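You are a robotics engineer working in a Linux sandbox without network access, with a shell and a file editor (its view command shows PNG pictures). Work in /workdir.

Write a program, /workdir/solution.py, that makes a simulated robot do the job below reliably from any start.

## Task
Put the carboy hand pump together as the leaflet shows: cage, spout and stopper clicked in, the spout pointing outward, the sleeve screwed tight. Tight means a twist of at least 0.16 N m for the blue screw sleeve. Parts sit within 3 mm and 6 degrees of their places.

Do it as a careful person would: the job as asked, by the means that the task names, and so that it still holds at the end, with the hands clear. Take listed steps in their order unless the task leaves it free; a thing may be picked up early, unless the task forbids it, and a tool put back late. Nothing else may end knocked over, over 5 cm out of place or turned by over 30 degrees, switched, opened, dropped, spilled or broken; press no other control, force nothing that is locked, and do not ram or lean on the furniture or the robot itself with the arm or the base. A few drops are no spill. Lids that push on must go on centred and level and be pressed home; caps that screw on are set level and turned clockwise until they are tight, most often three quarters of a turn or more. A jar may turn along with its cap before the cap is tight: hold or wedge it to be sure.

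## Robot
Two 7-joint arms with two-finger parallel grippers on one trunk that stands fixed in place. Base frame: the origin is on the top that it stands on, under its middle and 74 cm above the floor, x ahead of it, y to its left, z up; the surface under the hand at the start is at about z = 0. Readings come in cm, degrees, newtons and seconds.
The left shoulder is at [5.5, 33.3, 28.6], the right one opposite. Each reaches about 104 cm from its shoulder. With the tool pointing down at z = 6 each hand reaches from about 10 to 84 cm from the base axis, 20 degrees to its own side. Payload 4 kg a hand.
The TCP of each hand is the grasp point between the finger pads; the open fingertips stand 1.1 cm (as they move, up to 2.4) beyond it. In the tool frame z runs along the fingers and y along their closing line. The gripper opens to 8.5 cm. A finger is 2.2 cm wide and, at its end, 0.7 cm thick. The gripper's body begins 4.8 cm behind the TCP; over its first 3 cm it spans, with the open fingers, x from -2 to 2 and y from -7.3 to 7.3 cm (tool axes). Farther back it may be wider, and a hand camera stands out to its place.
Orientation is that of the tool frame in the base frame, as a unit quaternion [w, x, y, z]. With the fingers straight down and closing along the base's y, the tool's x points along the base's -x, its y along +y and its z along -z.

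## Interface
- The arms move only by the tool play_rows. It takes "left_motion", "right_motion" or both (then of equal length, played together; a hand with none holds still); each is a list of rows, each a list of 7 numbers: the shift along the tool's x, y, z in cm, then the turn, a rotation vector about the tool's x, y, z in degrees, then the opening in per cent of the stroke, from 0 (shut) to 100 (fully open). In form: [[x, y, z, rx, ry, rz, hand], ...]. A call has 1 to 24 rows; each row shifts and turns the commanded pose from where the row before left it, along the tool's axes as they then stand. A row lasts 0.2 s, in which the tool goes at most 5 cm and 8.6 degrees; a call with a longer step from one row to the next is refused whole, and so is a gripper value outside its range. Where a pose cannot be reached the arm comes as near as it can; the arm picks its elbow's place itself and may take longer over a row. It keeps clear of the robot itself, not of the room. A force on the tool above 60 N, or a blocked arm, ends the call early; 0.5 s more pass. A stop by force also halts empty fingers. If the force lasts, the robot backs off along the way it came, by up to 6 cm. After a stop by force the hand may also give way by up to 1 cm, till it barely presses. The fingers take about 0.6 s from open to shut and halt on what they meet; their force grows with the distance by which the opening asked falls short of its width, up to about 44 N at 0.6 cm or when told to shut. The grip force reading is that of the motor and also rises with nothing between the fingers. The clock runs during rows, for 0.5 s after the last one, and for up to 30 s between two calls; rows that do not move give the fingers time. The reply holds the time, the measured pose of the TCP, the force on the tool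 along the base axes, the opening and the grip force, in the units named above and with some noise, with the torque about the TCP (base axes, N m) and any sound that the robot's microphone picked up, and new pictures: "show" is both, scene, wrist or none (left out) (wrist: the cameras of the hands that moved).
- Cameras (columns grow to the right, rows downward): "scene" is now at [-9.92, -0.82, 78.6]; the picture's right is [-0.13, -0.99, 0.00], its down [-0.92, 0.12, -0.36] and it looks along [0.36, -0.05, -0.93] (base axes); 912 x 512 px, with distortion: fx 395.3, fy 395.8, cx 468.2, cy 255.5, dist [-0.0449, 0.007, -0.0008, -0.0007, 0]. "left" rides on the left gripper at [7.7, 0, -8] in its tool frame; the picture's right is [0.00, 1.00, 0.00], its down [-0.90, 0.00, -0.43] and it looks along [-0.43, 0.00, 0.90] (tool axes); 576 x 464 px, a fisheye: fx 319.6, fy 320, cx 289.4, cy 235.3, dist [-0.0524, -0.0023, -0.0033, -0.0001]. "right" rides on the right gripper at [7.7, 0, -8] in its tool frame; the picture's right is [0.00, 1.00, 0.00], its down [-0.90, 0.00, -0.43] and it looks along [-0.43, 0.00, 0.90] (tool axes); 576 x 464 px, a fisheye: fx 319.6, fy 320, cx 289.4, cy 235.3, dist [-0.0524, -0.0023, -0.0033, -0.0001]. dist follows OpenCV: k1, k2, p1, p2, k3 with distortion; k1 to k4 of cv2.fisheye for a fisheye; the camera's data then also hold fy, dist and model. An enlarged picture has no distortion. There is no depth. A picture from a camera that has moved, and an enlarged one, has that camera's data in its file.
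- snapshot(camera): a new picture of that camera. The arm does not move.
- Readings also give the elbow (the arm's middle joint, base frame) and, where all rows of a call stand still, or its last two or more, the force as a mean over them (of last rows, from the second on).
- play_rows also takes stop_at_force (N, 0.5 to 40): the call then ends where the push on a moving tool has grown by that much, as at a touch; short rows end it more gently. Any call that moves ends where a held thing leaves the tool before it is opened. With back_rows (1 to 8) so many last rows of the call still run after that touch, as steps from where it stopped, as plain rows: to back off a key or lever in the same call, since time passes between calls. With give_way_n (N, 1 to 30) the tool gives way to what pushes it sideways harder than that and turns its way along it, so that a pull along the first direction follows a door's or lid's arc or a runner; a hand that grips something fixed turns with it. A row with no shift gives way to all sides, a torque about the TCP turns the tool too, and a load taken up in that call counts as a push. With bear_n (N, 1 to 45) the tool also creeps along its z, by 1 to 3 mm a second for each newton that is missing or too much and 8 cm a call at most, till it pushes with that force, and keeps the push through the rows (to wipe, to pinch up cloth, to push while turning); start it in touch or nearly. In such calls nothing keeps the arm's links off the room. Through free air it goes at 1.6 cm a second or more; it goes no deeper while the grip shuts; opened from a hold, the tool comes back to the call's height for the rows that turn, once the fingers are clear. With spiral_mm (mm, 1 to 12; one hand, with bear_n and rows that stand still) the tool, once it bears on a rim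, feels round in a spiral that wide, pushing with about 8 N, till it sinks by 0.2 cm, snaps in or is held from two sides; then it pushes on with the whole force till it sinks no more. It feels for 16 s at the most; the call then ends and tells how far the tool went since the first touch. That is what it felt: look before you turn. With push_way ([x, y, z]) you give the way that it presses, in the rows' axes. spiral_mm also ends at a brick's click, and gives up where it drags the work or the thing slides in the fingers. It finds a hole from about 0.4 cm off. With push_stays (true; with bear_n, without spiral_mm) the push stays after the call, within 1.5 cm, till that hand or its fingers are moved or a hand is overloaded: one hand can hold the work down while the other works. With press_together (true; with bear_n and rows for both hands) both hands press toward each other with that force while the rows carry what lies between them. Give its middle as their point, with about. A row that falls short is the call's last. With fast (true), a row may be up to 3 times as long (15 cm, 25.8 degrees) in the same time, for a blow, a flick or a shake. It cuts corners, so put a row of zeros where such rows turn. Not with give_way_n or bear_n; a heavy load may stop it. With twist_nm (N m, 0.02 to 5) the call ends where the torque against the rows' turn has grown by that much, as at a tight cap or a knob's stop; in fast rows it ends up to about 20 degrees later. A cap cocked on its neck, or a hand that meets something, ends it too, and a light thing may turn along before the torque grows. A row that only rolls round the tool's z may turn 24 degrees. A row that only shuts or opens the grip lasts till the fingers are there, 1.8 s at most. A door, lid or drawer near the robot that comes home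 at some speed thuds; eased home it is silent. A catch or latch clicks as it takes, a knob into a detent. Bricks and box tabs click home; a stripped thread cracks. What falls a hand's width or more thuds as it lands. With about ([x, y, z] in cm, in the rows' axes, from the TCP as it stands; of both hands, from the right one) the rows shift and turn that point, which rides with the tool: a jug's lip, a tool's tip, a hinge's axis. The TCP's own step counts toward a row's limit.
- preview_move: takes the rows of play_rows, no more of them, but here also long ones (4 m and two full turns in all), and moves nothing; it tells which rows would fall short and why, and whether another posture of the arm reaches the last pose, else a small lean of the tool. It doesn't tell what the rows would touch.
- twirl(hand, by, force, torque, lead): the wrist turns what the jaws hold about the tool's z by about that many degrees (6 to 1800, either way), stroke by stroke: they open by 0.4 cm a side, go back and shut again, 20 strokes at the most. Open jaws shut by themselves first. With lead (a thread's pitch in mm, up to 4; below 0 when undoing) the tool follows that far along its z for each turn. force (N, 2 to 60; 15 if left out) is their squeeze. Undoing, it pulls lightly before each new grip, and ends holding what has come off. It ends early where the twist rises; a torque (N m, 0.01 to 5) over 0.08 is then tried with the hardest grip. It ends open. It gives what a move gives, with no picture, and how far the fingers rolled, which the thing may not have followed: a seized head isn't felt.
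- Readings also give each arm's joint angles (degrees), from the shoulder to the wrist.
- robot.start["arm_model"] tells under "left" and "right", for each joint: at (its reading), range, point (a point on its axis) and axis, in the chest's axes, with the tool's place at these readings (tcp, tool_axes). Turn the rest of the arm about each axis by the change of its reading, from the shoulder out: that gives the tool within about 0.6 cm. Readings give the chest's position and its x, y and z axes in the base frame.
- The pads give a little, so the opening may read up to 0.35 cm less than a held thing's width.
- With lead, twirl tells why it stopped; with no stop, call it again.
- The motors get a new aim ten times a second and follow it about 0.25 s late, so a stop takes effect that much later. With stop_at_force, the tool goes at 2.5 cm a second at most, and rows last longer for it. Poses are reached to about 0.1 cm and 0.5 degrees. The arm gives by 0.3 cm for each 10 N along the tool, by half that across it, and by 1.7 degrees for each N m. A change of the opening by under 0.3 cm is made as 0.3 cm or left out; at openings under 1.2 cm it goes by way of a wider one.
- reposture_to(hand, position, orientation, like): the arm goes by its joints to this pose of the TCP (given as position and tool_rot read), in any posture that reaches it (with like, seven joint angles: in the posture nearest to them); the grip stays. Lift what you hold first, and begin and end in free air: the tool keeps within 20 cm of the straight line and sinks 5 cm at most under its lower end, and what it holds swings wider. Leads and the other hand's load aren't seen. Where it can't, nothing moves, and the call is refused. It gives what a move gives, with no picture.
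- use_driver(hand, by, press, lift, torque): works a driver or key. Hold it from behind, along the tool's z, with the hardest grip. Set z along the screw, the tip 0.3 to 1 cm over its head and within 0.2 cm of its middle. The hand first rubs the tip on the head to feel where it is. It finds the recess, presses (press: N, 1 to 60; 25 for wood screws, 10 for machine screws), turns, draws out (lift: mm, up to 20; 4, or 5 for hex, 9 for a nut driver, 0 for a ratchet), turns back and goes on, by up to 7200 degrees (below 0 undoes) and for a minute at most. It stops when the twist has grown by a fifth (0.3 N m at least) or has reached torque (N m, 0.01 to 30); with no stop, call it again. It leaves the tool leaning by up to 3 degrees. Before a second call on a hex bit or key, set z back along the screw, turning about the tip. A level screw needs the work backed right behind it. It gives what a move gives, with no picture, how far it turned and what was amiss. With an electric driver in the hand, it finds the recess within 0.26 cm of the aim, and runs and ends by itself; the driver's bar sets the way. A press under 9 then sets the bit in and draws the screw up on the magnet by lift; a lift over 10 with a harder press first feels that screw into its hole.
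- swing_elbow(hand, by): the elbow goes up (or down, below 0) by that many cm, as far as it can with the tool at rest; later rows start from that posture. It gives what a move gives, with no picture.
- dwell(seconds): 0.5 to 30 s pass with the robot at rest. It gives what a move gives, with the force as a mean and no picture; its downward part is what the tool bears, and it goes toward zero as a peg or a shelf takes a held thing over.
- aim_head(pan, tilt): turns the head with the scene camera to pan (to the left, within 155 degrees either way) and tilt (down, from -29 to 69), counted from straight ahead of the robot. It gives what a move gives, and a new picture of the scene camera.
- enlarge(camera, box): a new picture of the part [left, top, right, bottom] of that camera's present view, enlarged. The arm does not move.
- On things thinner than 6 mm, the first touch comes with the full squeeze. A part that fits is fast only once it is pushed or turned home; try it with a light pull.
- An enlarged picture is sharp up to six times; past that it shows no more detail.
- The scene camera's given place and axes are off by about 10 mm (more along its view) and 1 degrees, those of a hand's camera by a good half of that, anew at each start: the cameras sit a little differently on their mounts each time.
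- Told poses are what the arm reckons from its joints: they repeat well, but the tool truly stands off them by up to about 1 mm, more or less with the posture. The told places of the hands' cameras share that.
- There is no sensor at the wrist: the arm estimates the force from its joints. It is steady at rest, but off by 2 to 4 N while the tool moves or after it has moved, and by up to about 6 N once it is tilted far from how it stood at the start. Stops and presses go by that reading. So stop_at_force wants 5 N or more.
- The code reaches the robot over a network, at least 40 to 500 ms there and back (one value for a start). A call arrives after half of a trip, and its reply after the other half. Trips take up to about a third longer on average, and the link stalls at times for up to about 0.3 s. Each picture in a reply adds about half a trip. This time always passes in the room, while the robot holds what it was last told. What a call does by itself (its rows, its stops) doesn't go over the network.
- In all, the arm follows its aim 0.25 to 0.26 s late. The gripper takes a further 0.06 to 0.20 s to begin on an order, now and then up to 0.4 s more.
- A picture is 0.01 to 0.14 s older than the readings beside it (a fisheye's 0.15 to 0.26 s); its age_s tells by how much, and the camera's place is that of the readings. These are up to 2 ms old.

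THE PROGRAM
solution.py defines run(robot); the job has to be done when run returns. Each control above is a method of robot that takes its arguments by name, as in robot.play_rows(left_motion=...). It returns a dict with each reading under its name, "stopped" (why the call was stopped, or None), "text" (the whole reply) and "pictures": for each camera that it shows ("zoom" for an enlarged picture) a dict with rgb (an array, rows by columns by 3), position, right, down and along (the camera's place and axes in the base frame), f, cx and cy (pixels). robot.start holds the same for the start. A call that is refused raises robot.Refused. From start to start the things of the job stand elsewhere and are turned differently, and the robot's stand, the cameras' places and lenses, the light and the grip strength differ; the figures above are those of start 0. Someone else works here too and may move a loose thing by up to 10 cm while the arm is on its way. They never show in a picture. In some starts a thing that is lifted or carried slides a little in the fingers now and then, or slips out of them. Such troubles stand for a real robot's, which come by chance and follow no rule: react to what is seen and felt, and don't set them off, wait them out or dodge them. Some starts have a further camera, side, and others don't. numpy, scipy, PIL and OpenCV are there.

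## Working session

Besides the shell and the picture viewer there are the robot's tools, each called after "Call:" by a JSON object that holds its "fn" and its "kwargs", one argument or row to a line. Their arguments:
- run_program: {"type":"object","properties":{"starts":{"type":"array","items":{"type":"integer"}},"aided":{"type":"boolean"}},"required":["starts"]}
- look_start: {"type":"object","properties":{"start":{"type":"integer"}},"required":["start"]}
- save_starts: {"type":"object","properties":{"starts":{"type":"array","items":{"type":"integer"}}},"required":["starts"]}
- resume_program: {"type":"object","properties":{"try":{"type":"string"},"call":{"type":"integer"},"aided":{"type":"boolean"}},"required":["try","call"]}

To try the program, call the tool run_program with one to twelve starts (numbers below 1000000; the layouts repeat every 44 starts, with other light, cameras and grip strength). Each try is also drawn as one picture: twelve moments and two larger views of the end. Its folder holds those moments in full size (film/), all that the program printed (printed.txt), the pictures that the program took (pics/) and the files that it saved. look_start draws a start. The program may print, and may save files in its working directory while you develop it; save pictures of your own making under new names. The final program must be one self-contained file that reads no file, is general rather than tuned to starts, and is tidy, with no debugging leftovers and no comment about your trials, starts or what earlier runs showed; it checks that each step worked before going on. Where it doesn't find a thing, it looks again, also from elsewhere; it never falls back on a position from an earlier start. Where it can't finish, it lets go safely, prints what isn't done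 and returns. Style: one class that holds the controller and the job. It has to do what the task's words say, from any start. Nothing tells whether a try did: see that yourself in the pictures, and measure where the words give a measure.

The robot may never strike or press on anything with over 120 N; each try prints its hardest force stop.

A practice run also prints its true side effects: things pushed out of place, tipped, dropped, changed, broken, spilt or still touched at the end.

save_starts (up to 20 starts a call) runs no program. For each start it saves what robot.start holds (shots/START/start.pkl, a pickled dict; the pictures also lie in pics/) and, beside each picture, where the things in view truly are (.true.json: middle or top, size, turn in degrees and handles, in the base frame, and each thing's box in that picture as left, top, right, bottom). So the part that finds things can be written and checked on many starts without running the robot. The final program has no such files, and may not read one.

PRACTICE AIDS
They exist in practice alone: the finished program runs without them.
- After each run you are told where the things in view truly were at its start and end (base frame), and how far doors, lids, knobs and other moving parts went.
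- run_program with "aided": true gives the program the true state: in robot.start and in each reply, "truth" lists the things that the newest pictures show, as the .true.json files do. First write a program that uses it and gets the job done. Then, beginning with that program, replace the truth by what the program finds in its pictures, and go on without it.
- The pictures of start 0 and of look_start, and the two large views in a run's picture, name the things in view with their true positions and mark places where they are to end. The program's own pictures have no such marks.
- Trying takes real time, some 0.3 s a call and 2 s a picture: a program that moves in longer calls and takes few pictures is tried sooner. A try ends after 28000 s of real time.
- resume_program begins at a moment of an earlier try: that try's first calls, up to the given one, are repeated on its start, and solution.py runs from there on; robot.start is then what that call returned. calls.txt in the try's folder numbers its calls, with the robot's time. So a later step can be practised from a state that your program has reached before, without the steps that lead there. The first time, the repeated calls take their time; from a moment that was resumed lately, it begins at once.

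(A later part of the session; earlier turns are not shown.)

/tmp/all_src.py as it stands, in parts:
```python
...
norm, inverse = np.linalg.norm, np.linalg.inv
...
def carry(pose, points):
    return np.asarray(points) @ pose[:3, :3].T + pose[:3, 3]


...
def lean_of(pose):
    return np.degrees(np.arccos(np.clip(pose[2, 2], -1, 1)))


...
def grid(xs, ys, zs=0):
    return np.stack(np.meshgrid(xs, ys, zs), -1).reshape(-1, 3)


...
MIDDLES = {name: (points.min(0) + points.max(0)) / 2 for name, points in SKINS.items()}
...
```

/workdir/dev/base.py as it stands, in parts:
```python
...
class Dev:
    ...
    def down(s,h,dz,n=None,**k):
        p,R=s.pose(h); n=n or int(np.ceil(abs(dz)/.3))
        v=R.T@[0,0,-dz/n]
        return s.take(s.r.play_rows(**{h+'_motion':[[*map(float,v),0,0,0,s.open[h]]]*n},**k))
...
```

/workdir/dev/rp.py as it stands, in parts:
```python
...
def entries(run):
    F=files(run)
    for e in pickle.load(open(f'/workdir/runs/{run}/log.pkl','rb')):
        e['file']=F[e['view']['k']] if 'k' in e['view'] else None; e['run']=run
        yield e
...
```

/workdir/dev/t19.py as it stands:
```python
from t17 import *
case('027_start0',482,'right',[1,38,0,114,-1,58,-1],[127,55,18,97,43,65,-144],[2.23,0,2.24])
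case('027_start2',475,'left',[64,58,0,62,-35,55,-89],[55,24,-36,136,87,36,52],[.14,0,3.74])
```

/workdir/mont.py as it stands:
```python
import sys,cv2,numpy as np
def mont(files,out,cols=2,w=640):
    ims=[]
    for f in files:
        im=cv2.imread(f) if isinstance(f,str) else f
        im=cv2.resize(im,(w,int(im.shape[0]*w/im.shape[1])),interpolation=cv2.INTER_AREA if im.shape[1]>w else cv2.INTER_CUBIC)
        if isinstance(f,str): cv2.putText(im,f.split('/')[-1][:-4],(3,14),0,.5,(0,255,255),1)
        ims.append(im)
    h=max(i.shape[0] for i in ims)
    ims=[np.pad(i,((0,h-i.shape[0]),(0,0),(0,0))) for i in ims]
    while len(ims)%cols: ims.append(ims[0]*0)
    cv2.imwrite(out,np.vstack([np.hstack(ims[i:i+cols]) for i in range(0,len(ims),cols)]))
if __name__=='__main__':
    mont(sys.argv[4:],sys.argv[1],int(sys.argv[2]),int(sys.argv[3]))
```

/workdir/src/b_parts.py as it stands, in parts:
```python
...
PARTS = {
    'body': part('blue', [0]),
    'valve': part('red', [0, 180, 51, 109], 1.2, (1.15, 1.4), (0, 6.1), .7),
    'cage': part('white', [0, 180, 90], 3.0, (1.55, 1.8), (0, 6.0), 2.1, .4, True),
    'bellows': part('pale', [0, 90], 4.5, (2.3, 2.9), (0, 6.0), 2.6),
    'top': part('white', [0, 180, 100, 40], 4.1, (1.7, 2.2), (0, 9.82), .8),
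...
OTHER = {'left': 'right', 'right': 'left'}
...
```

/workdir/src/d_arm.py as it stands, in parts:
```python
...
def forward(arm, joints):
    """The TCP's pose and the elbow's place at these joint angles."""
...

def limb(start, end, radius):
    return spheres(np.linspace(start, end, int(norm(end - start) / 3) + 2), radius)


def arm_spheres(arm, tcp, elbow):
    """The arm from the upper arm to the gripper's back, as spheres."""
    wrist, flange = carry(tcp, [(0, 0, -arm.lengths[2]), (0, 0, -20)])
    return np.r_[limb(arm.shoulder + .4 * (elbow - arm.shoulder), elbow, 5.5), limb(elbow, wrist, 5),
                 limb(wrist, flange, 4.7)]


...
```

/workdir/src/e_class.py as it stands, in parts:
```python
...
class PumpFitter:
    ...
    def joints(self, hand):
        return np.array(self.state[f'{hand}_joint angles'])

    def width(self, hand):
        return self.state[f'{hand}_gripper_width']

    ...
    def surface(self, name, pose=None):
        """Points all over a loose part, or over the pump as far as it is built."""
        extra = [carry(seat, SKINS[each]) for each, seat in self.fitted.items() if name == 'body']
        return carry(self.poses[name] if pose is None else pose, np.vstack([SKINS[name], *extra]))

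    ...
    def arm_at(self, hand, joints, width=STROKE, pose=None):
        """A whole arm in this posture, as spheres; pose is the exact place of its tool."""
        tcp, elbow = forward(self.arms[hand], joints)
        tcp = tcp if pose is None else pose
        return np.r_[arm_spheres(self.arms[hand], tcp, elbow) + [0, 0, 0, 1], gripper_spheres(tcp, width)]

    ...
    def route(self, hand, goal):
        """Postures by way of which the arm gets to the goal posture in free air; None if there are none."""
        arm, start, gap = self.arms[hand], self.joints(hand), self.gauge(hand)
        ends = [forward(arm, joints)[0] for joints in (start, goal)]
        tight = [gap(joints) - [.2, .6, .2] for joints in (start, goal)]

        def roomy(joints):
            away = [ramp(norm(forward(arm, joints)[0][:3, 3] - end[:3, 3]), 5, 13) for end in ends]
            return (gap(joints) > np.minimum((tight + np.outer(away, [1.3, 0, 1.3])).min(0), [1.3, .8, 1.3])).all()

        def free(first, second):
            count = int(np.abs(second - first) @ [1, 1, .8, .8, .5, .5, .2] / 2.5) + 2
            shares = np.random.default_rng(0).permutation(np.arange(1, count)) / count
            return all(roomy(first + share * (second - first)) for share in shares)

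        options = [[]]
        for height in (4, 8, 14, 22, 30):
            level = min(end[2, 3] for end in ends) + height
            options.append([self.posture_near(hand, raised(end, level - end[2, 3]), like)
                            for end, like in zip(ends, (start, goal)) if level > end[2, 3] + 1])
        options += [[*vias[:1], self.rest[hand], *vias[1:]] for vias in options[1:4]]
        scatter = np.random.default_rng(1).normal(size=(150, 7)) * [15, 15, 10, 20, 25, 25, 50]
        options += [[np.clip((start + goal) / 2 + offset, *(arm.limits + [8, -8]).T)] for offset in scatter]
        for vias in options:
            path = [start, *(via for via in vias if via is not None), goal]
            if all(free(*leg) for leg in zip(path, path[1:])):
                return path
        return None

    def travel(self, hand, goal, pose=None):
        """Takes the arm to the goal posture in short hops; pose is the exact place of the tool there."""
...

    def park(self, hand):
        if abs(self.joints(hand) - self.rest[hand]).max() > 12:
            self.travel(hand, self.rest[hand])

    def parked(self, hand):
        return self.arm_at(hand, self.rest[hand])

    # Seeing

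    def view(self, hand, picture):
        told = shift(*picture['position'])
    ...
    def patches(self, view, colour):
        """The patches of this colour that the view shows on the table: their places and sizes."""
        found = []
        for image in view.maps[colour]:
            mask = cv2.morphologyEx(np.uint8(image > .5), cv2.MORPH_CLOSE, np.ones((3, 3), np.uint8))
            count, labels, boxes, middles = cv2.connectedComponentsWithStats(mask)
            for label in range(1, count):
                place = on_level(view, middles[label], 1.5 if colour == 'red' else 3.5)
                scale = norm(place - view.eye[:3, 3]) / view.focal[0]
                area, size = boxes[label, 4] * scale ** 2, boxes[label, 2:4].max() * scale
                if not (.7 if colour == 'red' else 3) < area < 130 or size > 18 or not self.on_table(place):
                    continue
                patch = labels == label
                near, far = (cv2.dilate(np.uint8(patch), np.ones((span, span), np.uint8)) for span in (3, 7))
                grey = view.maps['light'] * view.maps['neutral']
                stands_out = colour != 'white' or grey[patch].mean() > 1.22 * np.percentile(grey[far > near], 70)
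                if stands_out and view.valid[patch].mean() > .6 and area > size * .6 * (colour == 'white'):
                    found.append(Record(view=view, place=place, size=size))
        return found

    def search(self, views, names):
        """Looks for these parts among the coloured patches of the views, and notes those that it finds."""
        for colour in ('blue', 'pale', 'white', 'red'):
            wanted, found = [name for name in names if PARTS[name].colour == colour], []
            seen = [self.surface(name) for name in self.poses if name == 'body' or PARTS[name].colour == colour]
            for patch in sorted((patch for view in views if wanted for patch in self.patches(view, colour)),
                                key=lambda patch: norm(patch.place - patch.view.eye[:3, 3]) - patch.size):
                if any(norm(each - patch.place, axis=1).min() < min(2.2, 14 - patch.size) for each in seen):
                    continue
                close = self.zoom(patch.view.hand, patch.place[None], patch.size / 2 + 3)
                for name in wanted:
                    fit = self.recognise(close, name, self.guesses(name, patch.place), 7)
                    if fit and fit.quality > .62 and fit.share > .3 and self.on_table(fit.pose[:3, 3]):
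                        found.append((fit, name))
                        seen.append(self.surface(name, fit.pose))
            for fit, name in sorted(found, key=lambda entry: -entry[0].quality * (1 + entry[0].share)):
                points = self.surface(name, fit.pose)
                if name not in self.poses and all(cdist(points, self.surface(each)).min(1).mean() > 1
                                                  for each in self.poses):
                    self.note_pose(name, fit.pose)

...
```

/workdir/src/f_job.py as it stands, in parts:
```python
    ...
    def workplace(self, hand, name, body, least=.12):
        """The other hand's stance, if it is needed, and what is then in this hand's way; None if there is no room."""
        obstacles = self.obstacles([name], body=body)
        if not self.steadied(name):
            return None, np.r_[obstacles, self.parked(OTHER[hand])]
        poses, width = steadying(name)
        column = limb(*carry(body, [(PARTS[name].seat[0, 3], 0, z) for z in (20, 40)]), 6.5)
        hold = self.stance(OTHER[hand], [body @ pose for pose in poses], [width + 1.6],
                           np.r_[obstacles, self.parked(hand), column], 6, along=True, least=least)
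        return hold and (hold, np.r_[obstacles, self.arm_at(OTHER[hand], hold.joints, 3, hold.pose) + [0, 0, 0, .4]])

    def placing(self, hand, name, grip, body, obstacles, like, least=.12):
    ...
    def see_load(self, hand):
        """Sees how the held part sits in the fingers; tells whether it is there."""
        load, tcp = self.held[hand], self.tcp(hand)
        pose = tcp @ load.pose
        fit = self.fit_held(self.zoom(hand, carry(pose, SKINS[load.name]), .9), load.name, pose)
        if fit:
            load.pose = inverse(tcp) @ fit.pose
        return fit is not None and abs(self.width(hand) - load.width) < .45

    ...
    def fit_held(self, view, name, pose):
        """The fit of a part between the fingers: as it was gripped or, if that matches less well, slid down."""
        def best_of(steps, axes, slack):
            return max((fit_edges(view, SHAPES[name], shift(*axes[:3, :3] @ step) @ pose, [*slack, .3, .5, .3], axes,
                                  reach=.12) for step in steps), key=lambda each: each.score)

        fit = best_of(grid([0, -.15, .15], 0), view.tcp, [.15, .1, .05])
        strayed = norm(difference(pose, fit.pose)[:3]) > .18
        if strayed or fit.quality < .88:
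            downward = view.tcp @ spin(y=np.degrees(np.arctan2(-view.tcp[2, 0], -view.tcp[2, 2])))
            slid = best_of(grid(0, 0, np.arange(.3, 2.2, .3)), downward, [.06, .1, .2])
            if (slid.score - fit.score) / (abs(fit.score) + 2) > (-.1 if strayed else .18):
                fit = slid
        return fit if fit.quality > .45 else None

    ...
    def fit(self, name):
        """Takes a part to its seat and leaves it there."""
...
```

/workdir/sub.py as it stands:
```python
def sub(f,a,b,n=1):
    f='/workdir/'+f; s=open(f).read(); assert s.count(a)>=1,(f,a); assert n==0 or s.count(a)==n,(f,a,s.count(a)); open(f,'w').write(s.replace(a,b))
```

```bash
cd /workdir && for r in 26 14 10; do echo == $r; grep -n -B4 -A1 "has slipped" runs/027_start$r/log.txt | sed 's/array//g; s/np.float64//g; s/  */ /g' | cut -c1-200; done
```

```text
== 26
107-[182] route left [30.59 -0.19 16.02] [ 53 25 0 105 0 52 -2] 2 0.1s
108-[186] see#62 l body 1 [30.9 -0.21 0.04] yaw 98 lean 0 q 0.73 share 0.73 sc 42.8 err [ 0.14 -0. 0.04 -0.13]
109-[188] see#63 l body 1 [30.89 -0.18 0.06] yaw 98 lean 0 q 0.74 share 0.69 sc 48.0 err [ 0.13 0.03 0.06 -0.06]
110-[190] held#64 bellows w 4.35 None
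111:[190] PRINT bellows: the bellows has slipped
112-[190] SETBACK
--
130-[212] route left [30.74 -0.34 16.21] [ 53 24 0 105 0 51 44] 3 0.1s
131-[216] see#70 l body 1 [30.96 -0.14 0.08] yaw 98 lean 0 q 0.78 share 0.66 sc 47.7 err [0.2 0.07 0.08 0.06]
132-[218] see#71 l body 1 [30.87 -0.24 0.09] yaw 98 lean 0 q 0.75 share 0.69 sc 49.5 err [ 0.11 -0.03 0.09 0.15]
133-[220] held#72 bellows w 4.33 None
134:[220] PRINT bellows: the bellows has slipped
135-[220] SETBACK
== 14
102-[180] route right [24.9 -9.52 16. ] [ 51 12 0 125 0 44 24] 2 0.1s
103-[183] see#68 r body 1 [25. -9.49 0.05] yaw 149 lean 0 q 0.83 share 0.61 sc 66.0 err [-0.06 0.02 0.05 -0.04]
104-[185] see#69 r body 1 [25.02 -9.53 0.05] yaw 149 lean 0 q 0.84 share 0.63 sc 68.4 err [-0.04 -0.02 0.05 -0.1 ]
105-[187] held#70 bellows w 4.37 None
106:[187] PRINT bellows: the bellows has slipped
107-[187] SETBACK
--
222-[421] route left [25.48 0.56 10.81] [ 32 27 0 139 -92 34 -24] 2 0.1s
223-[425] see#114 l body 1 [25.09 -8.67 0.06] yaw -85 lean 0 q 0.79 share 0.74 sc 43.2 err [ 0.03 0.02 0.06 -0.14]
224-[430] see#115 r body 1 [24.95 -8.71 0.1 ] yaw -87 lean 0 q 0.83 share 0.71 sc 75.7 err [-0.03 -0.02 0.1 -0.07]
225-[432] held#116 spout w 1.2 None
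226:[432] PRINT spout: the spout has slipped
227-[432] SETBACK
== 10
203-[410] route left [29.96 0.95 10.79] [ 26 30 0 129 -73 38 -34] 2 0.1s
204-[414] see#99 l body 1 [28.94 -8.11 0.03] yaw -90 lean 0 q 0.86 share 0.72 sc 43.8 err [0.14 0.07 0.03 0.29]
205-[419] see#100 r body 1 [28.4 -8.24 0.07] yaw -94 lean 0 q 0.84 share 0.69 sc 66.9 err [-0.03 0.05 0.07 0.38]
206-[421] held#101 spout w 1.21 None
207:[421] PRINT spout: the spout has slipped
208-[421] SETBACK
```

```bash
cd /workdir/dev && cat show.py t13.py; for r in 26 14 10; do grep "held#" ../runs/027_start$r/log.txt | grep -E "bellows|spout" | sed 's/array//g; s/np.float64//g; s/  */ /g' | cut -c1-160; echo; done
```

```text
from rp import *
def show(run,ks,cols=4,size=400):
    E={}
    for e in entries(run): E.setdefault(e['view']['k'],[]).append(e)
    ims=[]; F=files(run)
    for k in ks:
        if k not in E or E[k][0]['kind']=='snap' and len(E[k])==1: im=cv2.imread(F[k])
        else:
            e=max(E[k],key=lambda e:(e['q'] or 0)-(e['kind']=='snap')); v=view_of(e)
            f=fit_edges(v,solids_of(e),e['pose'],[1e-3]*6,others=others_of(e),reach=.05)
            im=overlay(v,f,size*1.5/v.rgb.shape[0],f"{e['name']} {e['q'] or 0:.2f}")
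        cv2.imwrite(f'/tmp/k{k}.png',im); ims.append(f'/tmp/k{k}.png')
    os.system(f'python3 /workdir/mont.py /tmp/m.png {cols} {size} '+' '.join(ims))
if __name__=='__main__': show(sys.argv[1],list(map(int,sys.argv[4:])),int(sys.argv[2]),int(sys.argv[3]))
# held fits: from the true pose (+grip error), with synthetic slides
from rp import *
import rp
from multiprocessing import Pool
def job(e):
    v=view_of(e); s=stub(e); n=e['name']; rng=np.random.default_rng(v.k); c=[0,0,rp._H.get(n,4)/2]
    P=e['prior']; out=[]
    for slide in (0,.4,.9):
        g=v.tcp[:3,:3]@(-v.tcp[2,:3]*[1,0,1]); f=s.fit_held(v,n,shift(*-slide*g/norm(g))@P)
        out.append((norm(carry(f.pose,c)-carry(P,c)),f.quality) if f else (9,0))
    return e['run'][-2:],v.k,n,out
if __name__=='__main__':
    import rp
    J=[]
    for run in sys.argv[1:]:
        for e in entries(run):
            if e['kind']=='held' and e['truth'] is not None:
                c=[0,0,rp._H.get(e['name'],4)/2]
                if norm(carry(e['truth'],c)-carry(e['prior'],c))<.2 and abs(lean_of(e['truth'])-lean_of(e['prior']))<3: J.append(e)
    R=Pool(2).map(job,J)
    for n in ORDER:
        A=np.array([r[3] for r in R if r[2]==n])
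        if len(A): print(n,len(A),'err med/max',np.median(A[:,:,0],0),A[:,:,0].max(0),'n>.3',(A[:,:,0]>.3).sum(0),'q min/med',A[:,0,1].min().round(2),np.median(A[:,0,1]).round(2))
[182] held#61 bellows w 4.35 (([ 0.08, -0.02, -0.05, 0.16, 0.7 , -0. ]), 'q 0.88', 'err [0.02 0.1 0.07] tilt 1/0')
[190] held#64 bellows w 4.35 None
[194] held#65 bellows w 4.35 None
[212] held#69 bellows w 4.35 (([-0.01, -0.03, 0.01, 0.15, 0.53, 0. ]), 'q 0.89', 'err [-0.02 -0.05 0.06] tilt 1/0')
[220] held#72 bellows w 4.33 None
[224] held#73 bellows w 4.33 None
[280] held#102 bellows w 4.47 (([ 0.02, -0.04, -0.01, 0.11, 0.45, -0. ]), 'q 0.90', 'err [-0.06 0.1 0.03] tilt 1/0')
[287] held#105 bellows w 4.47 (([-0.02, 0. , 0.01, 0.02, 0.24, -0. ]), 'q 0.89', 'err [-0.04 0.09 -0.01] tilt 0/1')

[180] held#67 bellows w 4.41 (([ 0.11, 0.04, -0.03, 0.03, 0.5 , -0. ]), 'q 0.90', 'err [0.02 0.01 0.01] tilt 1/0')
[187] held#70 bellows w 4.37 None
[191] held#71 bellows w 4.37 None
[208] held#75 bellows w 4.47 (([-0. , 0.06, 0.04, -0.03, 0.4 , -0. ]), 'q 0.88', 'err [ 0. -0.04 0.07] tilt 1/0')
[216] held#78 bellows w 4.47 (([ 0. , -0.02, -0.03, -0.02, 0.28, -0. ]), 'q 0.86', 'err [-0.02 0.03 0.03] tilt 0/1')
[415] held#112 spout w 1.2 (([ 0.11, 0.03, -0. , 0.01, 0.02, -0.04]), 'q 0.87', 'err [ 0.02 0.03 0.05 -0.03]')
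[432] held#116 spout w 1.2 None
[444] held#117 spout w 1.2 (([ 0.07, 0. , -0. , -0.03, 0.43, 0.04]), 'q 0.54', 'err [-0.01 0.07 0.26 0.14]')
[465] held#121 spout w 1.2 (([-0.01, 0.03, -0.01, -0.05, -0.03, -0.01]), 'q 0.91', 'err [-0.01 0.11 -0.02 -0.6 ]')
[482] held#125 spout w 1.2 (([ 0.07, -0.06, -0.02, -0.16, -0.04, 0.06]), 'q 0.89', 'err [ 0.03 -0.02 0.07 -0.08]')

[174] held#56 bellows w 4.43 (([-0.01, -0. , -0.04, 0.03, 0.58, -0. ]), 'q 0.85', 'err [-0.08 0.04 -0.06] tilt 1/0')
[181] held#59 bellows w 4.43 (([ 0.01, 0. , 0.05, -0.03, 0.12, 0. ]), 'q 0.89', 'err [-0.07 -0.01 -0.02] tilt 0/1')
[188] held#61 bellows w 4.43 (([-0.02, 0.01, -0. , 0.02, -0.03, -0. ]), 'q 0.90', 'err [-0.06 -0.08 -0.02] tilt 0/1')
[404] held#97 spout w 1.21 (([-0.05, -0.01, -0.01, -0.16, 0.01, 0.01]), 'q 0.84', 'err [ 0.03 0.05 -0.04 1.37]')
[421] held#101 spout w 1.21 None
[433] held#102 spout w 1.21 (([ 0.25, 0.01, 0.02, 0.01, -0.81, -0.04]), 'q 0.74', 'err [-0.13 0.01 0.16 0.64]')
[453] held#106 spout w 1.21 (([-0.06, -0.03, -0. , -0.1 , -0.15, 0. ]), 'q 0.87', 'err [ 0.09 -0.03 -0.01 1.16]')
[470] held#110 spout w 1.21 (([ 0.06, 0.04, 0. , -0.01, -0.54, 0.04]), 'q 0.85', 'err [ 0.05 -0.02 0.02 0.36]')
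```

```bash
cd /workdir/dev && python3 show.py 027_start26 4 400 61 64 72 105 && cp /tmp/m.png /tmp/a.png && python3 show.py 027_start14 4 400 70 112 116 125 && cp /tmp/m.png /tmp/b.png && python3 show.py 027_start10 4 400 97 101 102 110 && python3 ../mont.py /tmp/c.png 1 1600 /tmp/a.png /tmp/b.png /tmp/m.png
```

```text
(no output)
```

View /tmp/c.png

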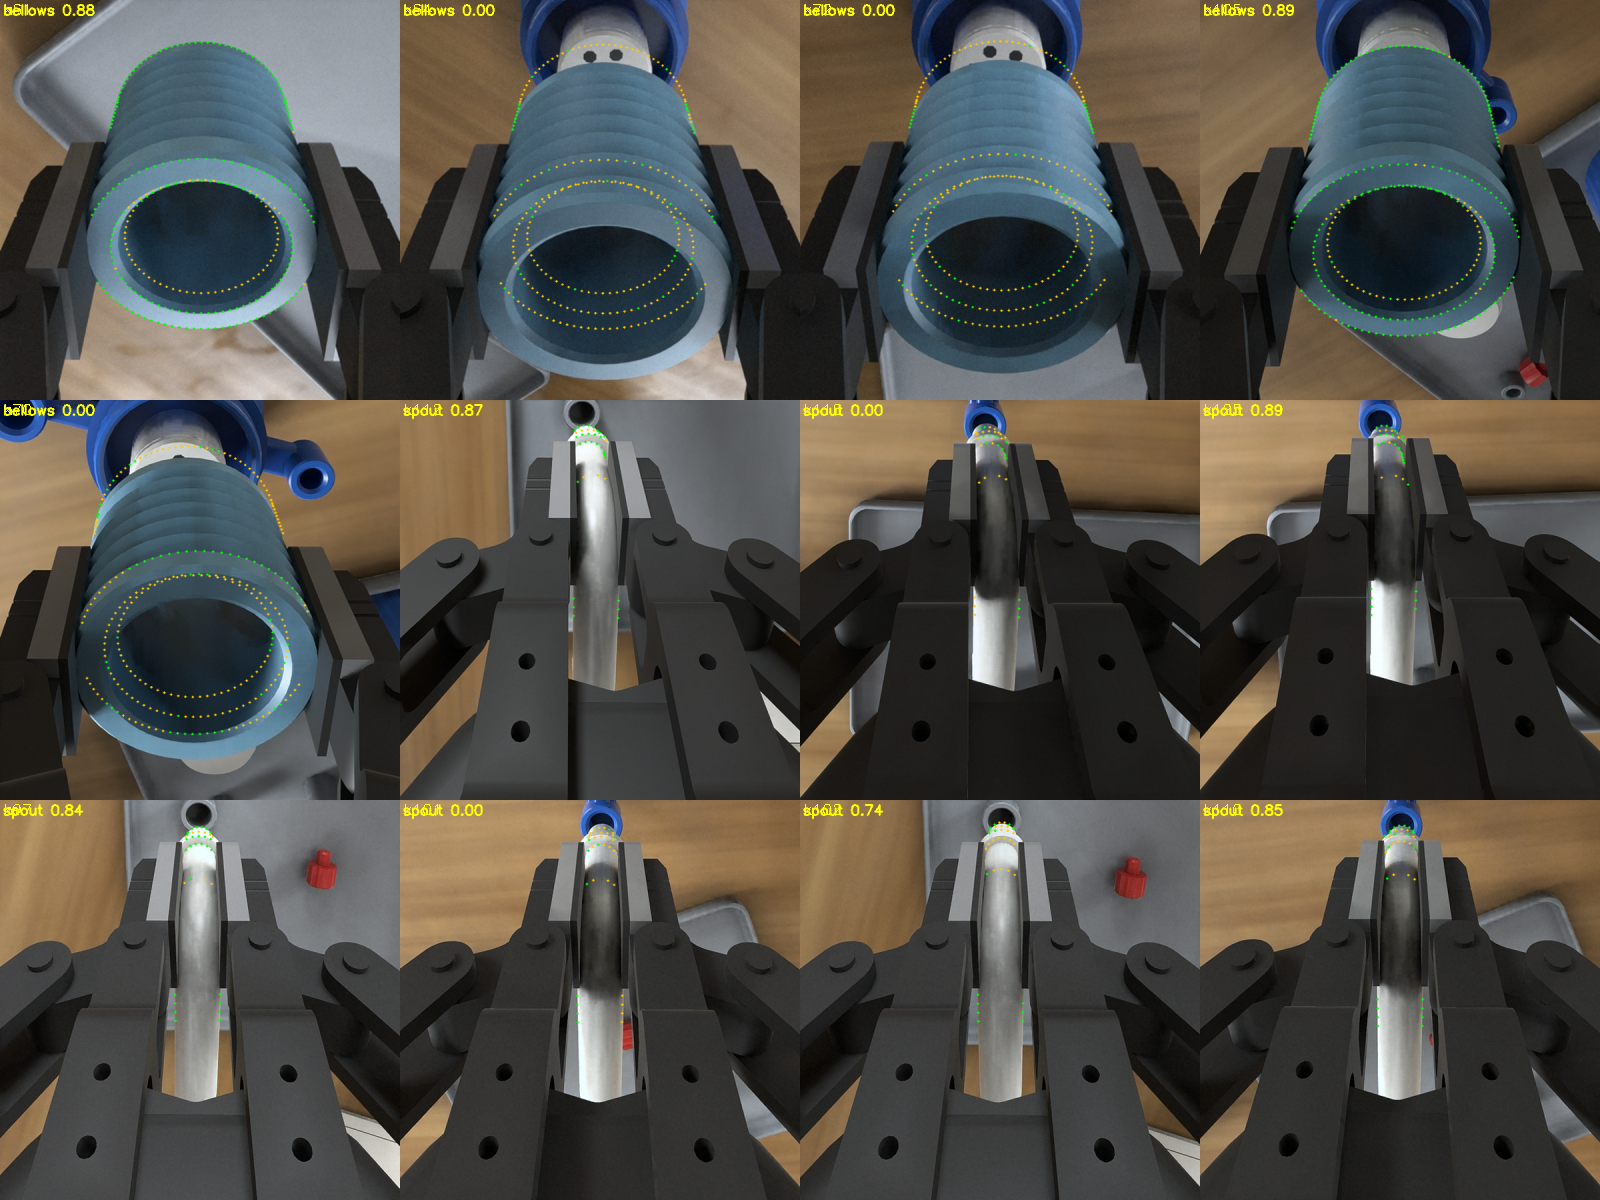

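```bash
cd /workdir/dev && cat > t21.py <<'E'
from rp import *
for run in sorted(glob.glob('/workdir/runs/027*')):
    run=os.path.basename(run)
    for e in entries(run):
        if e['kind']=='held' and e['truth'] is not None and (e['name']=='bellows' or e['name']=='spout' or not e['q']):
            I=inverse(e['view']['tcp']); c=MIDDLES[e['name']]*[0,0,1]
            print(run[9:],e['view']['k'],e['name'],'w',e['view']['width'],'q',round(e['q'] or 0,2),'true mid',carry(I@e['truth'],c),'slide',carry(I@e['truth'],c)-carry(I@e['prior'],c),'tilt',round(lean_of(e['truth'])))
E
python3 t21.py; grep -h "PICK bellows" ../runs/027*/log.txt
```

```text
0 64 bellows w 4.48 q 0.89 true mid [0.48 0.06 2.18] slide [0.11 0.05 0.05] tilt 0
0 67 bellows w 4.48 q 0.9 true mid [ 0.37 -0.02  2.2 ] slide [-0.    0.01  0.08] tilt 0
0 103 spout w 1.19 q 0.91 true mid [-0.47 -0.    2.83] slide [ 0.08 -0.02  0.06] tilt 0
0 107 spout w 1.19 q 0.9 true mid [-0.61 -0.05  2.79] slide [-0.   -0.06  0.06] tilt 0
10 56 bellows w 4.43 q 0.85 true mid [0.02 0.   2.09] slide [ 0.05 -0.   -0.1 ] tilt 0
10 59 bellows w 4.43 q 0.89 true mid [-0.    0.05  2.18] slide [0.07 0.05 0.03] tilt 1
10 61 bellows w 4.43 q 0.9 true mid [ 0.02 -0.01  2.18] slide [ 0.09 -0.02 -0.02] tilt 1
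10 97 spout w 1.21 q 0.84 true mid [-0.67 -0.04  2.74] slide [ 0.   -0.05 -0.04] tilt 0
10 101 spout w 1.21 q 0 true mid [-0.63 -0.04  2.86] slide [ 0.09 -0.03  0.09] tilt 0
10 102 spout w 1.21 q 0.74 true mid [-0.63 -0.04  2.92] slide [ 0.09 -0.03  0.15] tilt 0
10 106 spout w 1.21 q 0.87 true mid [-0.61  0.04  2.74] slide [0.02 0.02 0.01] tilt 0
10 110 spout w 1.21 q 0.85 true mid [-0.61 -0.05  2.76] slide [ 0.07 -0.03  0.03] tilt 0
11 65 bellows w 4.37 q 0.83 true mid [-0.53 -0.02  2.27] slide [-0.05 -0.01  0.04] tilt 0
11 68 bellows w 4.37 q 0.57 true mid [-0.54 -0.02  1.99] slide [-0.03 -0.01 -0.27] tilt 0
11 102 spout w 1.21 q 0.8 true mid [-0.68 -0.08  2.96] slide [-0.05 -0.13  0.19] tilt 0
11 106 spout w 1.21 q 0.85 true mid [-0.61  0.04  2.88] slide [0.03 0.06 0.16] tilt 0
14 67 bellows w 4.41 q 0.9 true mid [0.12 0.01 2.08] slide [ 0.1   0.01 -0.03] tilt 0
14 70 bellows w 4.37 q 0 true mid [0.06 0.03 1.52] slide [-0.05 -0.01 -0.56] tilt 1
14 71 bellows w 4.37 q 0 true mid [0.15 0.02 1.44] slide [ 0.04 -0.02 -0.64] tilt 1
14 75 bellows w 4.47 q 0.88 true mid [0.08 0.   2.3 ] slide [-0.02  0.01  0.12] tilt 0
14 78 bellows w 4.47 q 0.86 true mid [0.05 0.05 2.23] slide [-0.03  0.    0.  ] tilt 1
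14 112 spout w 1.2 q 0.87 true mid [-0.5  -0.    2.77] slide [0.11 0.   0.05] tilt 0
14 116 spout w 1.2 q 0 true mid [-0.53 -0.01  2.88] slide [-0.03 -0.03  0.17] tilt 0
14 117 spout w 1.2 q 0.54 true mid [-0.51 -0.04  2.96] slide [-0.01 -0.06  0.25] tilt 0
14 121 spout w 1.2 q 0.91 true mid [-0.71 -0.06  2.65] slide [-0.02 -0.08 -0.04] tilt 0
14 125 spout w 1.2 q 0.89 true mid [-0.64 -0.02  2.73] slide [ 0.05 -0.06  0.05] tilt 0
18 66 bellows w 4.43 q 0.87 true mid [0.05 0.06 2.12] slide [ 0.04  0.06 -0.04] tilt 0
18 69 bellows w 4.43 q 0.9 true mid [ 0.08 -0.02  2.08] slide [ 0.09  0.01 -0.06] tilt 1
18 103 spout w 1.19 q 0.74 true mid [-0.64  0.02  2.59] slide [-0.03  0.04 -0.06] tilt 0
18 107 spout w 1.19 q 0.67 true mid [-0.52  0.07  2.65] slide [0.1  0.07 0.03] tilt 0
2 68 bellows w 4.39 q 0.84 true mid [ 0.07 -0.    2.1 ] slide [ 0.05  0.01 -0.09] tilt 0
2 71 bellows w 4.39 q 0.88 true mid [ 0.06 -0.04  2.07] slide [ 0.06 -0.04 -0.11] tilt 1
2 105 spout w 1.21 q 0.84 true mid [-0.61 -0.01  2.74] slide [ 0.03 -0.01  0.03] tilt 0
2 109 spout w 1.21 q 0.78 true mid [-0.55  0.02  2.72] slide [0.14 0.   0.01] tilt 0
26 61 bellows w 4.35 q 0.88 true mid [0.1  0.06 2.17] slide [0.11 0.07 0.01] tilt 0
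26 64 bellows w 4.35 q 0 true mid [0.09 0.05 1.  ] slide [ 0.04  0.07 -1.1 ] tilt 1
26 65 bellows w 4.35 q 0 true mid [ 0.07 -0.    1.01] slide [ 0.03  0.02 -1.09] tilt 1
26 69 bellows w 4.35 q 0.89 true mid [-0.06 -0.07  2.31] slide [-0.03 -0.08  0.07] tilt 0
26 72 bellows w 4.33 q 0 true mid [-0.03  0.04  1.27] slide [ 0.04  0.05 -0.98] tilt 1
26 73 bellows w 4.33 q 0 true mid [-0.01  0.03  1.37] slide [ 0.06  0.04 -0.88] tilt 1
26 102 bellows w 4.47 q 0.9 true mid [0.07 0.06 2.17] slide [0.06 0.07 0.02] tilt 0
26 105 bellows w 4.47 q 0.89 true mid [-0.07  0.04  2.14] slide [-0.08  0.08 -0.  ] tilt 1
3 65 bellows w 4.46 q 0.84 true mid [0.22 0.   2.23] slide [0.16 0.   0.02] tilt 0
3 68 bellows w 4.46 q 0.87 true mid [0.25 0.13 2.14] slide [ 0.17  0.08 -0.1 ] tilt 1
3 102 spout w 1.19 q 0.87 true mid [-0.57 -0.07  2.77] slide [-0.   -0.08  0.  ] tilt 0
3 106 spout w 1.19 q 0.7 true mid [-0.58 -0.01  2.75] slide [ 0.    0.03 -0.03] tilt 0
4 60 bellows w 4.48 q 0.86 true mid [0.08 0.09 2.12] slide [0.04 0.1  0.01] tilt 0
4 63 bellows w 4.48 q 0.9 true mid [ 0.15 -0.02  2.15] slide [ 0.13 -0.01  0.05] tilt 1
4 97 spout w 1.19 q 0.87 true mid [-0.68 -0.04  2.8 ] slide [ 0.   -0.03  0.1 ] tilt 0
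4 101 spout w 1.19 q 0.87 true mid [-0.65  0.02  2.69] slide [ 0.06  0.02 -0.02] tilt 0
5 67 bellows w 4.48 q 0.82 true mid [-0.03  0.08  2.16] slide [-0.    0.08 -0.01] tilt 0
5 70 bellows w 4.48 q 0.88 true mid [-0.01 -0.06  2.2 ] slide [ 0.06 -0.07 -0.  ] tilt 1
5 106 spout w 1.22 q 0.83 true mid [-0.51  0.01  2.76] slide [0.06 0.01 0.01] tilt 0
5 110 spout w 1.22 q 0.68 true mid [-0.51  0.    2.76] slide [ 0.05 -0.   -0.  ] tilt 0
8 59 bellows w 4.48 q 0.9 true mid [ 0.15 -0.03  2.15] slide [ 0.12 -0.02 -0.05] tilt 0
8 62 bellows w 4.48 q 0.85 true mid [-0.04 -0.1   2.16] slide [-0.04 -0.07  0.01] tilt 1
8 96 spout w 1.2 q 0.8 true mid [-0.22 -0.08  2.88] slide [-0.21 -0.06  0.08] tilt 0
8 100 spout w 1.2 q 0.95 true mid [0.04 0.04 2.81] slide [0.14 0.08 0.06] tilt 0
[154] PICK bellows right open 5.8 pitch 15 lean 15
[160] PICK bellows right open 5.8 pitch 0 lean 0
[162] PICK bellows left open 5.8 pitch 15 lean 15
[176] PICK bellows left open 5.8 pitch 15 lean 15
[166] PICK bellows right open 5.8 pitch 0 lean 0
[200] PICK bellows right open 5.8 pitch 0 lean 0
[178] PICK bellows left open 5.8 pitch 0 lean 0
[184] PICK bellows left open 5.8 pitch 0 lean 0
[170] PICK bellows left open 5.8 pitch 0 lean 0
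[204] PICK bellows left open 5.8 pitch 0 lean 0
[267] PICK bellows right open 5.8 pitch 0 lean 0
[167] PICK bellows left open 5.8 pitch 0 lean 0
[155] PICK bellows left open 5.8 pitch 0 lean 0
[177] PICK bellows left open 5.8 pitch 0 lean 0
[164] PICK bellows right open 5.8 pitch 0 lean 0
```

```bash
cd /workdir/dev && cat > t21.py <<'E'
from rp import *
D={}
for run in sorted(glob.glob(f'/workdir/runs/{sys.argv[1]}*')):
    run=os.path.basename(run)
    for e in entries(run):
        if e['kind']=='held' and e['truth'] is not None:
            I=inverse(e['view']['tcp']); c=MIDDLES[e['name']]*[0,0,1]
            sl=carry(I@e['truth'],c)-carry(I@e['prior'],c); er=carry(I@e['truth'],c)-carry(I@e['pose'],c)
            D.setdefault(e['name'],[]).append((e['view']['width'],e['q'] or 0,*sl,*er))
            if norm(sl)>.25 or norm(er)>.25 or (e['q'] or 0)<.6: print(run[9:],e['view']['k'],e['name'],'w',e['view']['width'],'q',round(e['q'] or 0,2),'slide',sl,'err',er,'tilt',round(lean_of(e['truth'])))
for n,A in D.items():
    A=np.array(A); print(n,len(A),'w',np.percentile(A[:,0],[0,50,100]),'q',np.percentile(A[:,1],[0,10,50]),'err sd',A[:,5:].std(0),'mean',A[:,5:].mean(0))
E
python3 t21.py 027
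```

```text
10 101 spout w 1.21 q 0 slide [ 0.09 -0.03  0.09] err [ 0.09 -0.03  0.09] tilt 0
11 68 bellows w 4.37 q 0.57 slide [-0.03 -0.01 -0.27] err [ 0.04 -0.01 -0.1 ] tilt 0
14 70 bellows w 4.37 q 0 slide [-0.05 -0.01 -0.56] err [-0.05 -0.01 -0.56] tilt 1
14 71 bellows w 4.37 q 0 slide [ 0.04 -0.02 -0.64] err [ 0.04 -0.02 -0.64] tilt 1
14 116 spout w 1.2 q 0 slide [-0.03 -0.03  0.17] err [-0.03 -0.03  0.17] tilt 0
14 117 spout w 1.2 q 0.54 slide [-0.01 -0.06  0.25] err [-0.05 -0.06  0.26] tilt 0
26 64 bellows w 4.35 q 0 slide [ 0.04  0.07 -1.1 ] err [ 0.04  0.07 -1.1 ] tilt 1
26 65 bellows w 4.35 q 0 slide [ 0.03  0.02 -1.09] err [ 0.03  0.02 -1.09] tilt 1
26 72 bellows w 4.33 q 0 slide [ 0.04  0.05 -0.98] err [ 0.04  0.05 -0.98] tilt 1
26 73 bellows w 4.33 q 0 slide [ 0.06  0.04 -0.88] err [ 0.06  0.04 -0.88] tilt 1
26 116 sleeve w 6.0 q 0.92 slide [-0.07  0.03  0.24] err [-0.05  0.02  0.18] tilt 0
5 116 stopper w 1.56 q 0.83 slide [ 0.12  0.03 -0.25] err [ 0.17  0.01 -0.25] tilt 90
8 73 sleeve w 6.0 q 0.95 slide [-0.1   0.08  0.22] err [-0.07  0.04  0.14] tilt 0
valve 22 w [1.15 1.2  1.22] q [0.81 0.85 0.9 ] err sd [0.05 0.05 0.03] mean [ 0.   -0.    0.11]
cage 30 w [2.88 2.92 2.95] q [0.88 0.94 0.96] err sd [0.06 0.04 0.05] mean [0.07 0.01 0.01]
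bellows 32 w [4.33 4.43 4.48] q [0.   0.   0.87] err sd [0.06 0.06 0.36] mean [ 0.05  0.01 -0.16]
top 22 w [4.   4.05 4.09] q [0.78 0.84 0.88] err sd [0.04 0.04 0.05] mean [-0.01  0.01  0.04]
sleeve 22 w [5.89 5.97 6.  ] q [0.89 0.91 0.93] err sd [0.04 0.04 0.03] mean [-0.04 -0.    0.13]
spout 26 w [1.19 1.2  1.22] q [0.   0.61 0.84] err sd [0.07 0.04 0.08] mean [ 0.   -0.01  0.05]
stopper 38 w [1.19 1.57 1.6 ] q [0.66 0.74 0.86] err sd [0.07 0.04 0.09] mean [ 0.05 -0.01  0.01]
```

```bash
cd /workdir && grep -h -o -E "'(heard|stopped)[^']*'" runs/02[3-7]*/log.txt | sed 's/[0-9.]\+/N/g' | sort | uniq -c | sort -rn | head; grep -E "left the|leaves|thud" runs/02[3-7]*/log.txt | cut -c1-60,200-330 | head -20; grep -h WALL runs/027*/log.txt | cut -c1-200 | head -4
```

```text
     47 'heard: snap'
      6 'stopped in row N (right hand): it sank and bears again, or is held from two sides; the commanded pose is now t'
      3 'stopped in row N (left hand): it sank and bears again, or is held from two sides; the commanded pose is now th'
      2 'heard: thud'
      1 'stopped (right hand): the held thing left the tool; the commanded pose is now the measured one'
      1 'stopped (left hand): the held thing left the tool; the commanded pose is now the measured one'
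runs/023_start3/log.txt:[182] reposture_to {'hand': 'left', 50871876923, -0.01126115137255419], 'like': [61.27709217030912, 31.08434083868701, -3.0836015025072603e-15, 92.71259975731599, 0.00
runs/023_start3/log.txt:[182] PRINT bellows: the left arm wa
runs/023_start3/log.txt:[566] reposture_to {'hand': 'right',3661326897316, -0.011389376261028991], 'like': [4.300000000000001, -0.34351054129070846, 9.766666666666666, 94.29602147175952, -3.9
[558] WALL {'play_rows': (243, 705), 'reposture_to': (183, 475), 'snapshot': (4, 7), 'enlarge': (128, 186)} total 1860 cpu 217
[590] WALL {'play_rows': (266, 701), 'reposture_to': (198, 448), 'snapshot': (4, 9), 'enlarge': (122, 150)} total 1736 cpu 170
[513] WALL {'play_rows': (225, 649), 'reposture_to': (168, 389), 'snapshot': (5, 8), 'enlarge': (115, 170)} total 1412 cpu 104
[180] WALL {'play_rows': (33, 31), 'reposture_to': (65, 142), 'snapshot': (7, 14), 'enlarge': (75, 117)} total 413 cpu 56
```

```bash
cd /workdir && cp -r src src_027 && cat > /tmp/e1.py <<'E'
from sub import sub
# bellows: shallower grip; slides either way
sub('src/b_parts.py',"4.5, (2.3, 2.9), (0, 6.0), 2.6)","4.5, (3.0, 2.6), (0, 6.0), 2.6)")
sub('src/f_job.py','''        """The fit of a part between the fingers: as it was gripped or, if that matches less well, slid down."""''',
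'''        """The fit of a part between the fingers: as it was gripped or, if that matches less well, slid."""''')
sub('src/f_job.py',"best_of(grid(0, 0, np.arange(.3, 2.2, .3)), downward","best_of(grid(0, 0, np.arange(-1.2 if fit.quality < .6 else .3, 2.2, .3)), downward")
sub('src/f_job.py','''        """Sees how the held part sits in the fingers; tells whether it is there."""''',
'''        """Sees how the held part sits in the fingers, which may hide the spout; tells whether it is there."""''')
sub('src/f_job.py',"        return fit is not None and abs(self.width(hand) - load.width) < .45","        return (fit is not None or load.name == 'spout') and abs(self.width(hand) - load.width) < .45")
# route: tree search
sub('src/e_class.py','''        scatter = np.random.default_rng(1).normal(size=(150, 7)) * [15, 15, 10, 20, 25, 25, 50]
        options += [[np.clip((start + goal) / 2 + offset, *(arm.limits + [8, -8]).T)] for offset in scatter]
''','')
sub('src/e_class.py','''                return path
        return None

    def travel''','''                return path
        return explore(arm, start, goal, free)

    def travel''')
sub('src/e_class.py','''            count = int(np.abs(second - first) @ [1, 1, .8, .8, .5, .5, .2] / 2.5) + 2
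            shares = np.random.default_rng(0).permutation(np.arange(1, count)) / count
''','''            count = int(joint_distance(first, second) / 2.5) + 2
            shares = 1 - np.random.default_rng(0).permutation(count) / count
''')
sub('src/d_arm.py','''def limb(''','''def joint_distance(first, second):
    return np.abs(second - first) @ [1, 1, .8, .8, .5, .5, .2]


def explore(arm, start, goal, free):
    """A path of postures with free legs, found by growing a tree from either end; None if the trees do not meet."""
    def nearest(tree, joints):
        return min(tree, key=lambda branch: joint_distance(branch[-1], joints))

    def shortened(path):
        skip = next((index for index in range(len(path) - 1, 1, -1) if free(path[0], path[index])), 1)
        return [path[0], *shortened(path[skip:])] if len(path) > 1 else path

    luck, trees = np.random.default_rng(0), ([[start]], [[goal]])
    for turn in range(800):
        aim = start + luck.random() * (goal - start) + luck.normal(size=7) * [20, 20, 15, 25, 30, 30, 50]
        branch = nearest(trees[turn % 2], aim)
        way = np.clip(aim, *(arm.limits + [8, -8]).T) - branch[-1]
        tip = branch[-1] + way * min(1, 25 / joint_distance(0, way))
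        if free(branch[-1], tip):
            trees[turn % 2].append([*branch, tip])
            rest = nearest(trees[1 - turn % 2], tip)[::-1]
            if free(tip, rest[0]):
                return shortened([*branch, tip, *rest][::-1 if turn % 2 else 1])
    return None


def limb(''')
sub('src/e_class.py','''    def park(self, hand):
        if abs(self.joints(hand) - self.rest[hand]).max() > 12:
            self.travel(hand, self.rest[hand])
''','''    def park(self, hand):
        """Takes the arm to its rest; if the other arm bars the way, that one goes first."""
        if abs(self.joints(hand) - self.rest[hand]).max() < 12:
            return
        try:
            self.travel(hand, self.rest[hand])
        except Setback:
            for each in OTHER[hand], hand:
                self.travel(each, self.rest[each])
''')
sub('src/f_job.py','''        return hold and (hold, np.r_[obstacles, self.arm_at(OTHER[hand], hold.joints, 3, hold.pose) + [0, 0, 0, .4]])
''','''        if hold is None:
            return None
        coming = arm_spheres(self.arms[OTHER[hand]], *forward(self.arms[OTHER[hand]], hold.above)) + [0, 0, 0, 2]
        return hold, np.r_[obstacles, coming, self.arm_at(OTHER[hand], hold.joints, 3, hold.pose) + [0, 0, 0, .4]]
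''')
# sight lines
sub('src/e_class.py','''            seen = [self.surface(name) for name in self.poses if name == 'body' or PARTS[name].colour == colour]
''','''            seen = [self.surface(name) for name in self.poses if PARTS[name].colour == colour]
''')
sub('src/e_class.py','''                    continue
                patch = labels == label
''','''                    continue
                if 'body' in self.poses and cdist(np.linspace(place, view.eye[:3, 3], 90), self.surface('body')).min() < .5:
                    continue
                patch = labels == label
''')
sub('src/e_class.py','''        """The patches of this colour that the view shows on the table: their places and sizes."""''','''        """The patches of this colour that the view shows on the table, beside the pump: their places and sizes."""''')
E
python3 /tmp/e1.py 2>&1 || (cp /tmp/e1.py . && python3 e1.py && rm e1.py); cd dev && time python3 t19.py | grep -v '^[0-9]* (' | cut -c1-600
```

```text
027_start0 [3.   5.33 3.79] [0.39 3.04 1.45]
None
027_start2 [3.   1.04 3.77] [0.6  0.7  0.28]
[array([ 64.,  58.,   0.,  62., -35.,  55., -89.]), array([ 60.77,  51.  ,  -8.52,  74.59,  -7.73,  57.  , -60.82]), array([ 65.89,  26.35, -24.31,  97.89,  25.53,  42.64, -24.05]), array([ 53.02,  20.11, -26.72, 131.44,  47.24,  68.81, -13.03]), array([ 55.,  24., -36., 136.,  87.,  36.,  52.])]
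real	0m5.618s
user	0m5.599s
sys	0m0.201s
```

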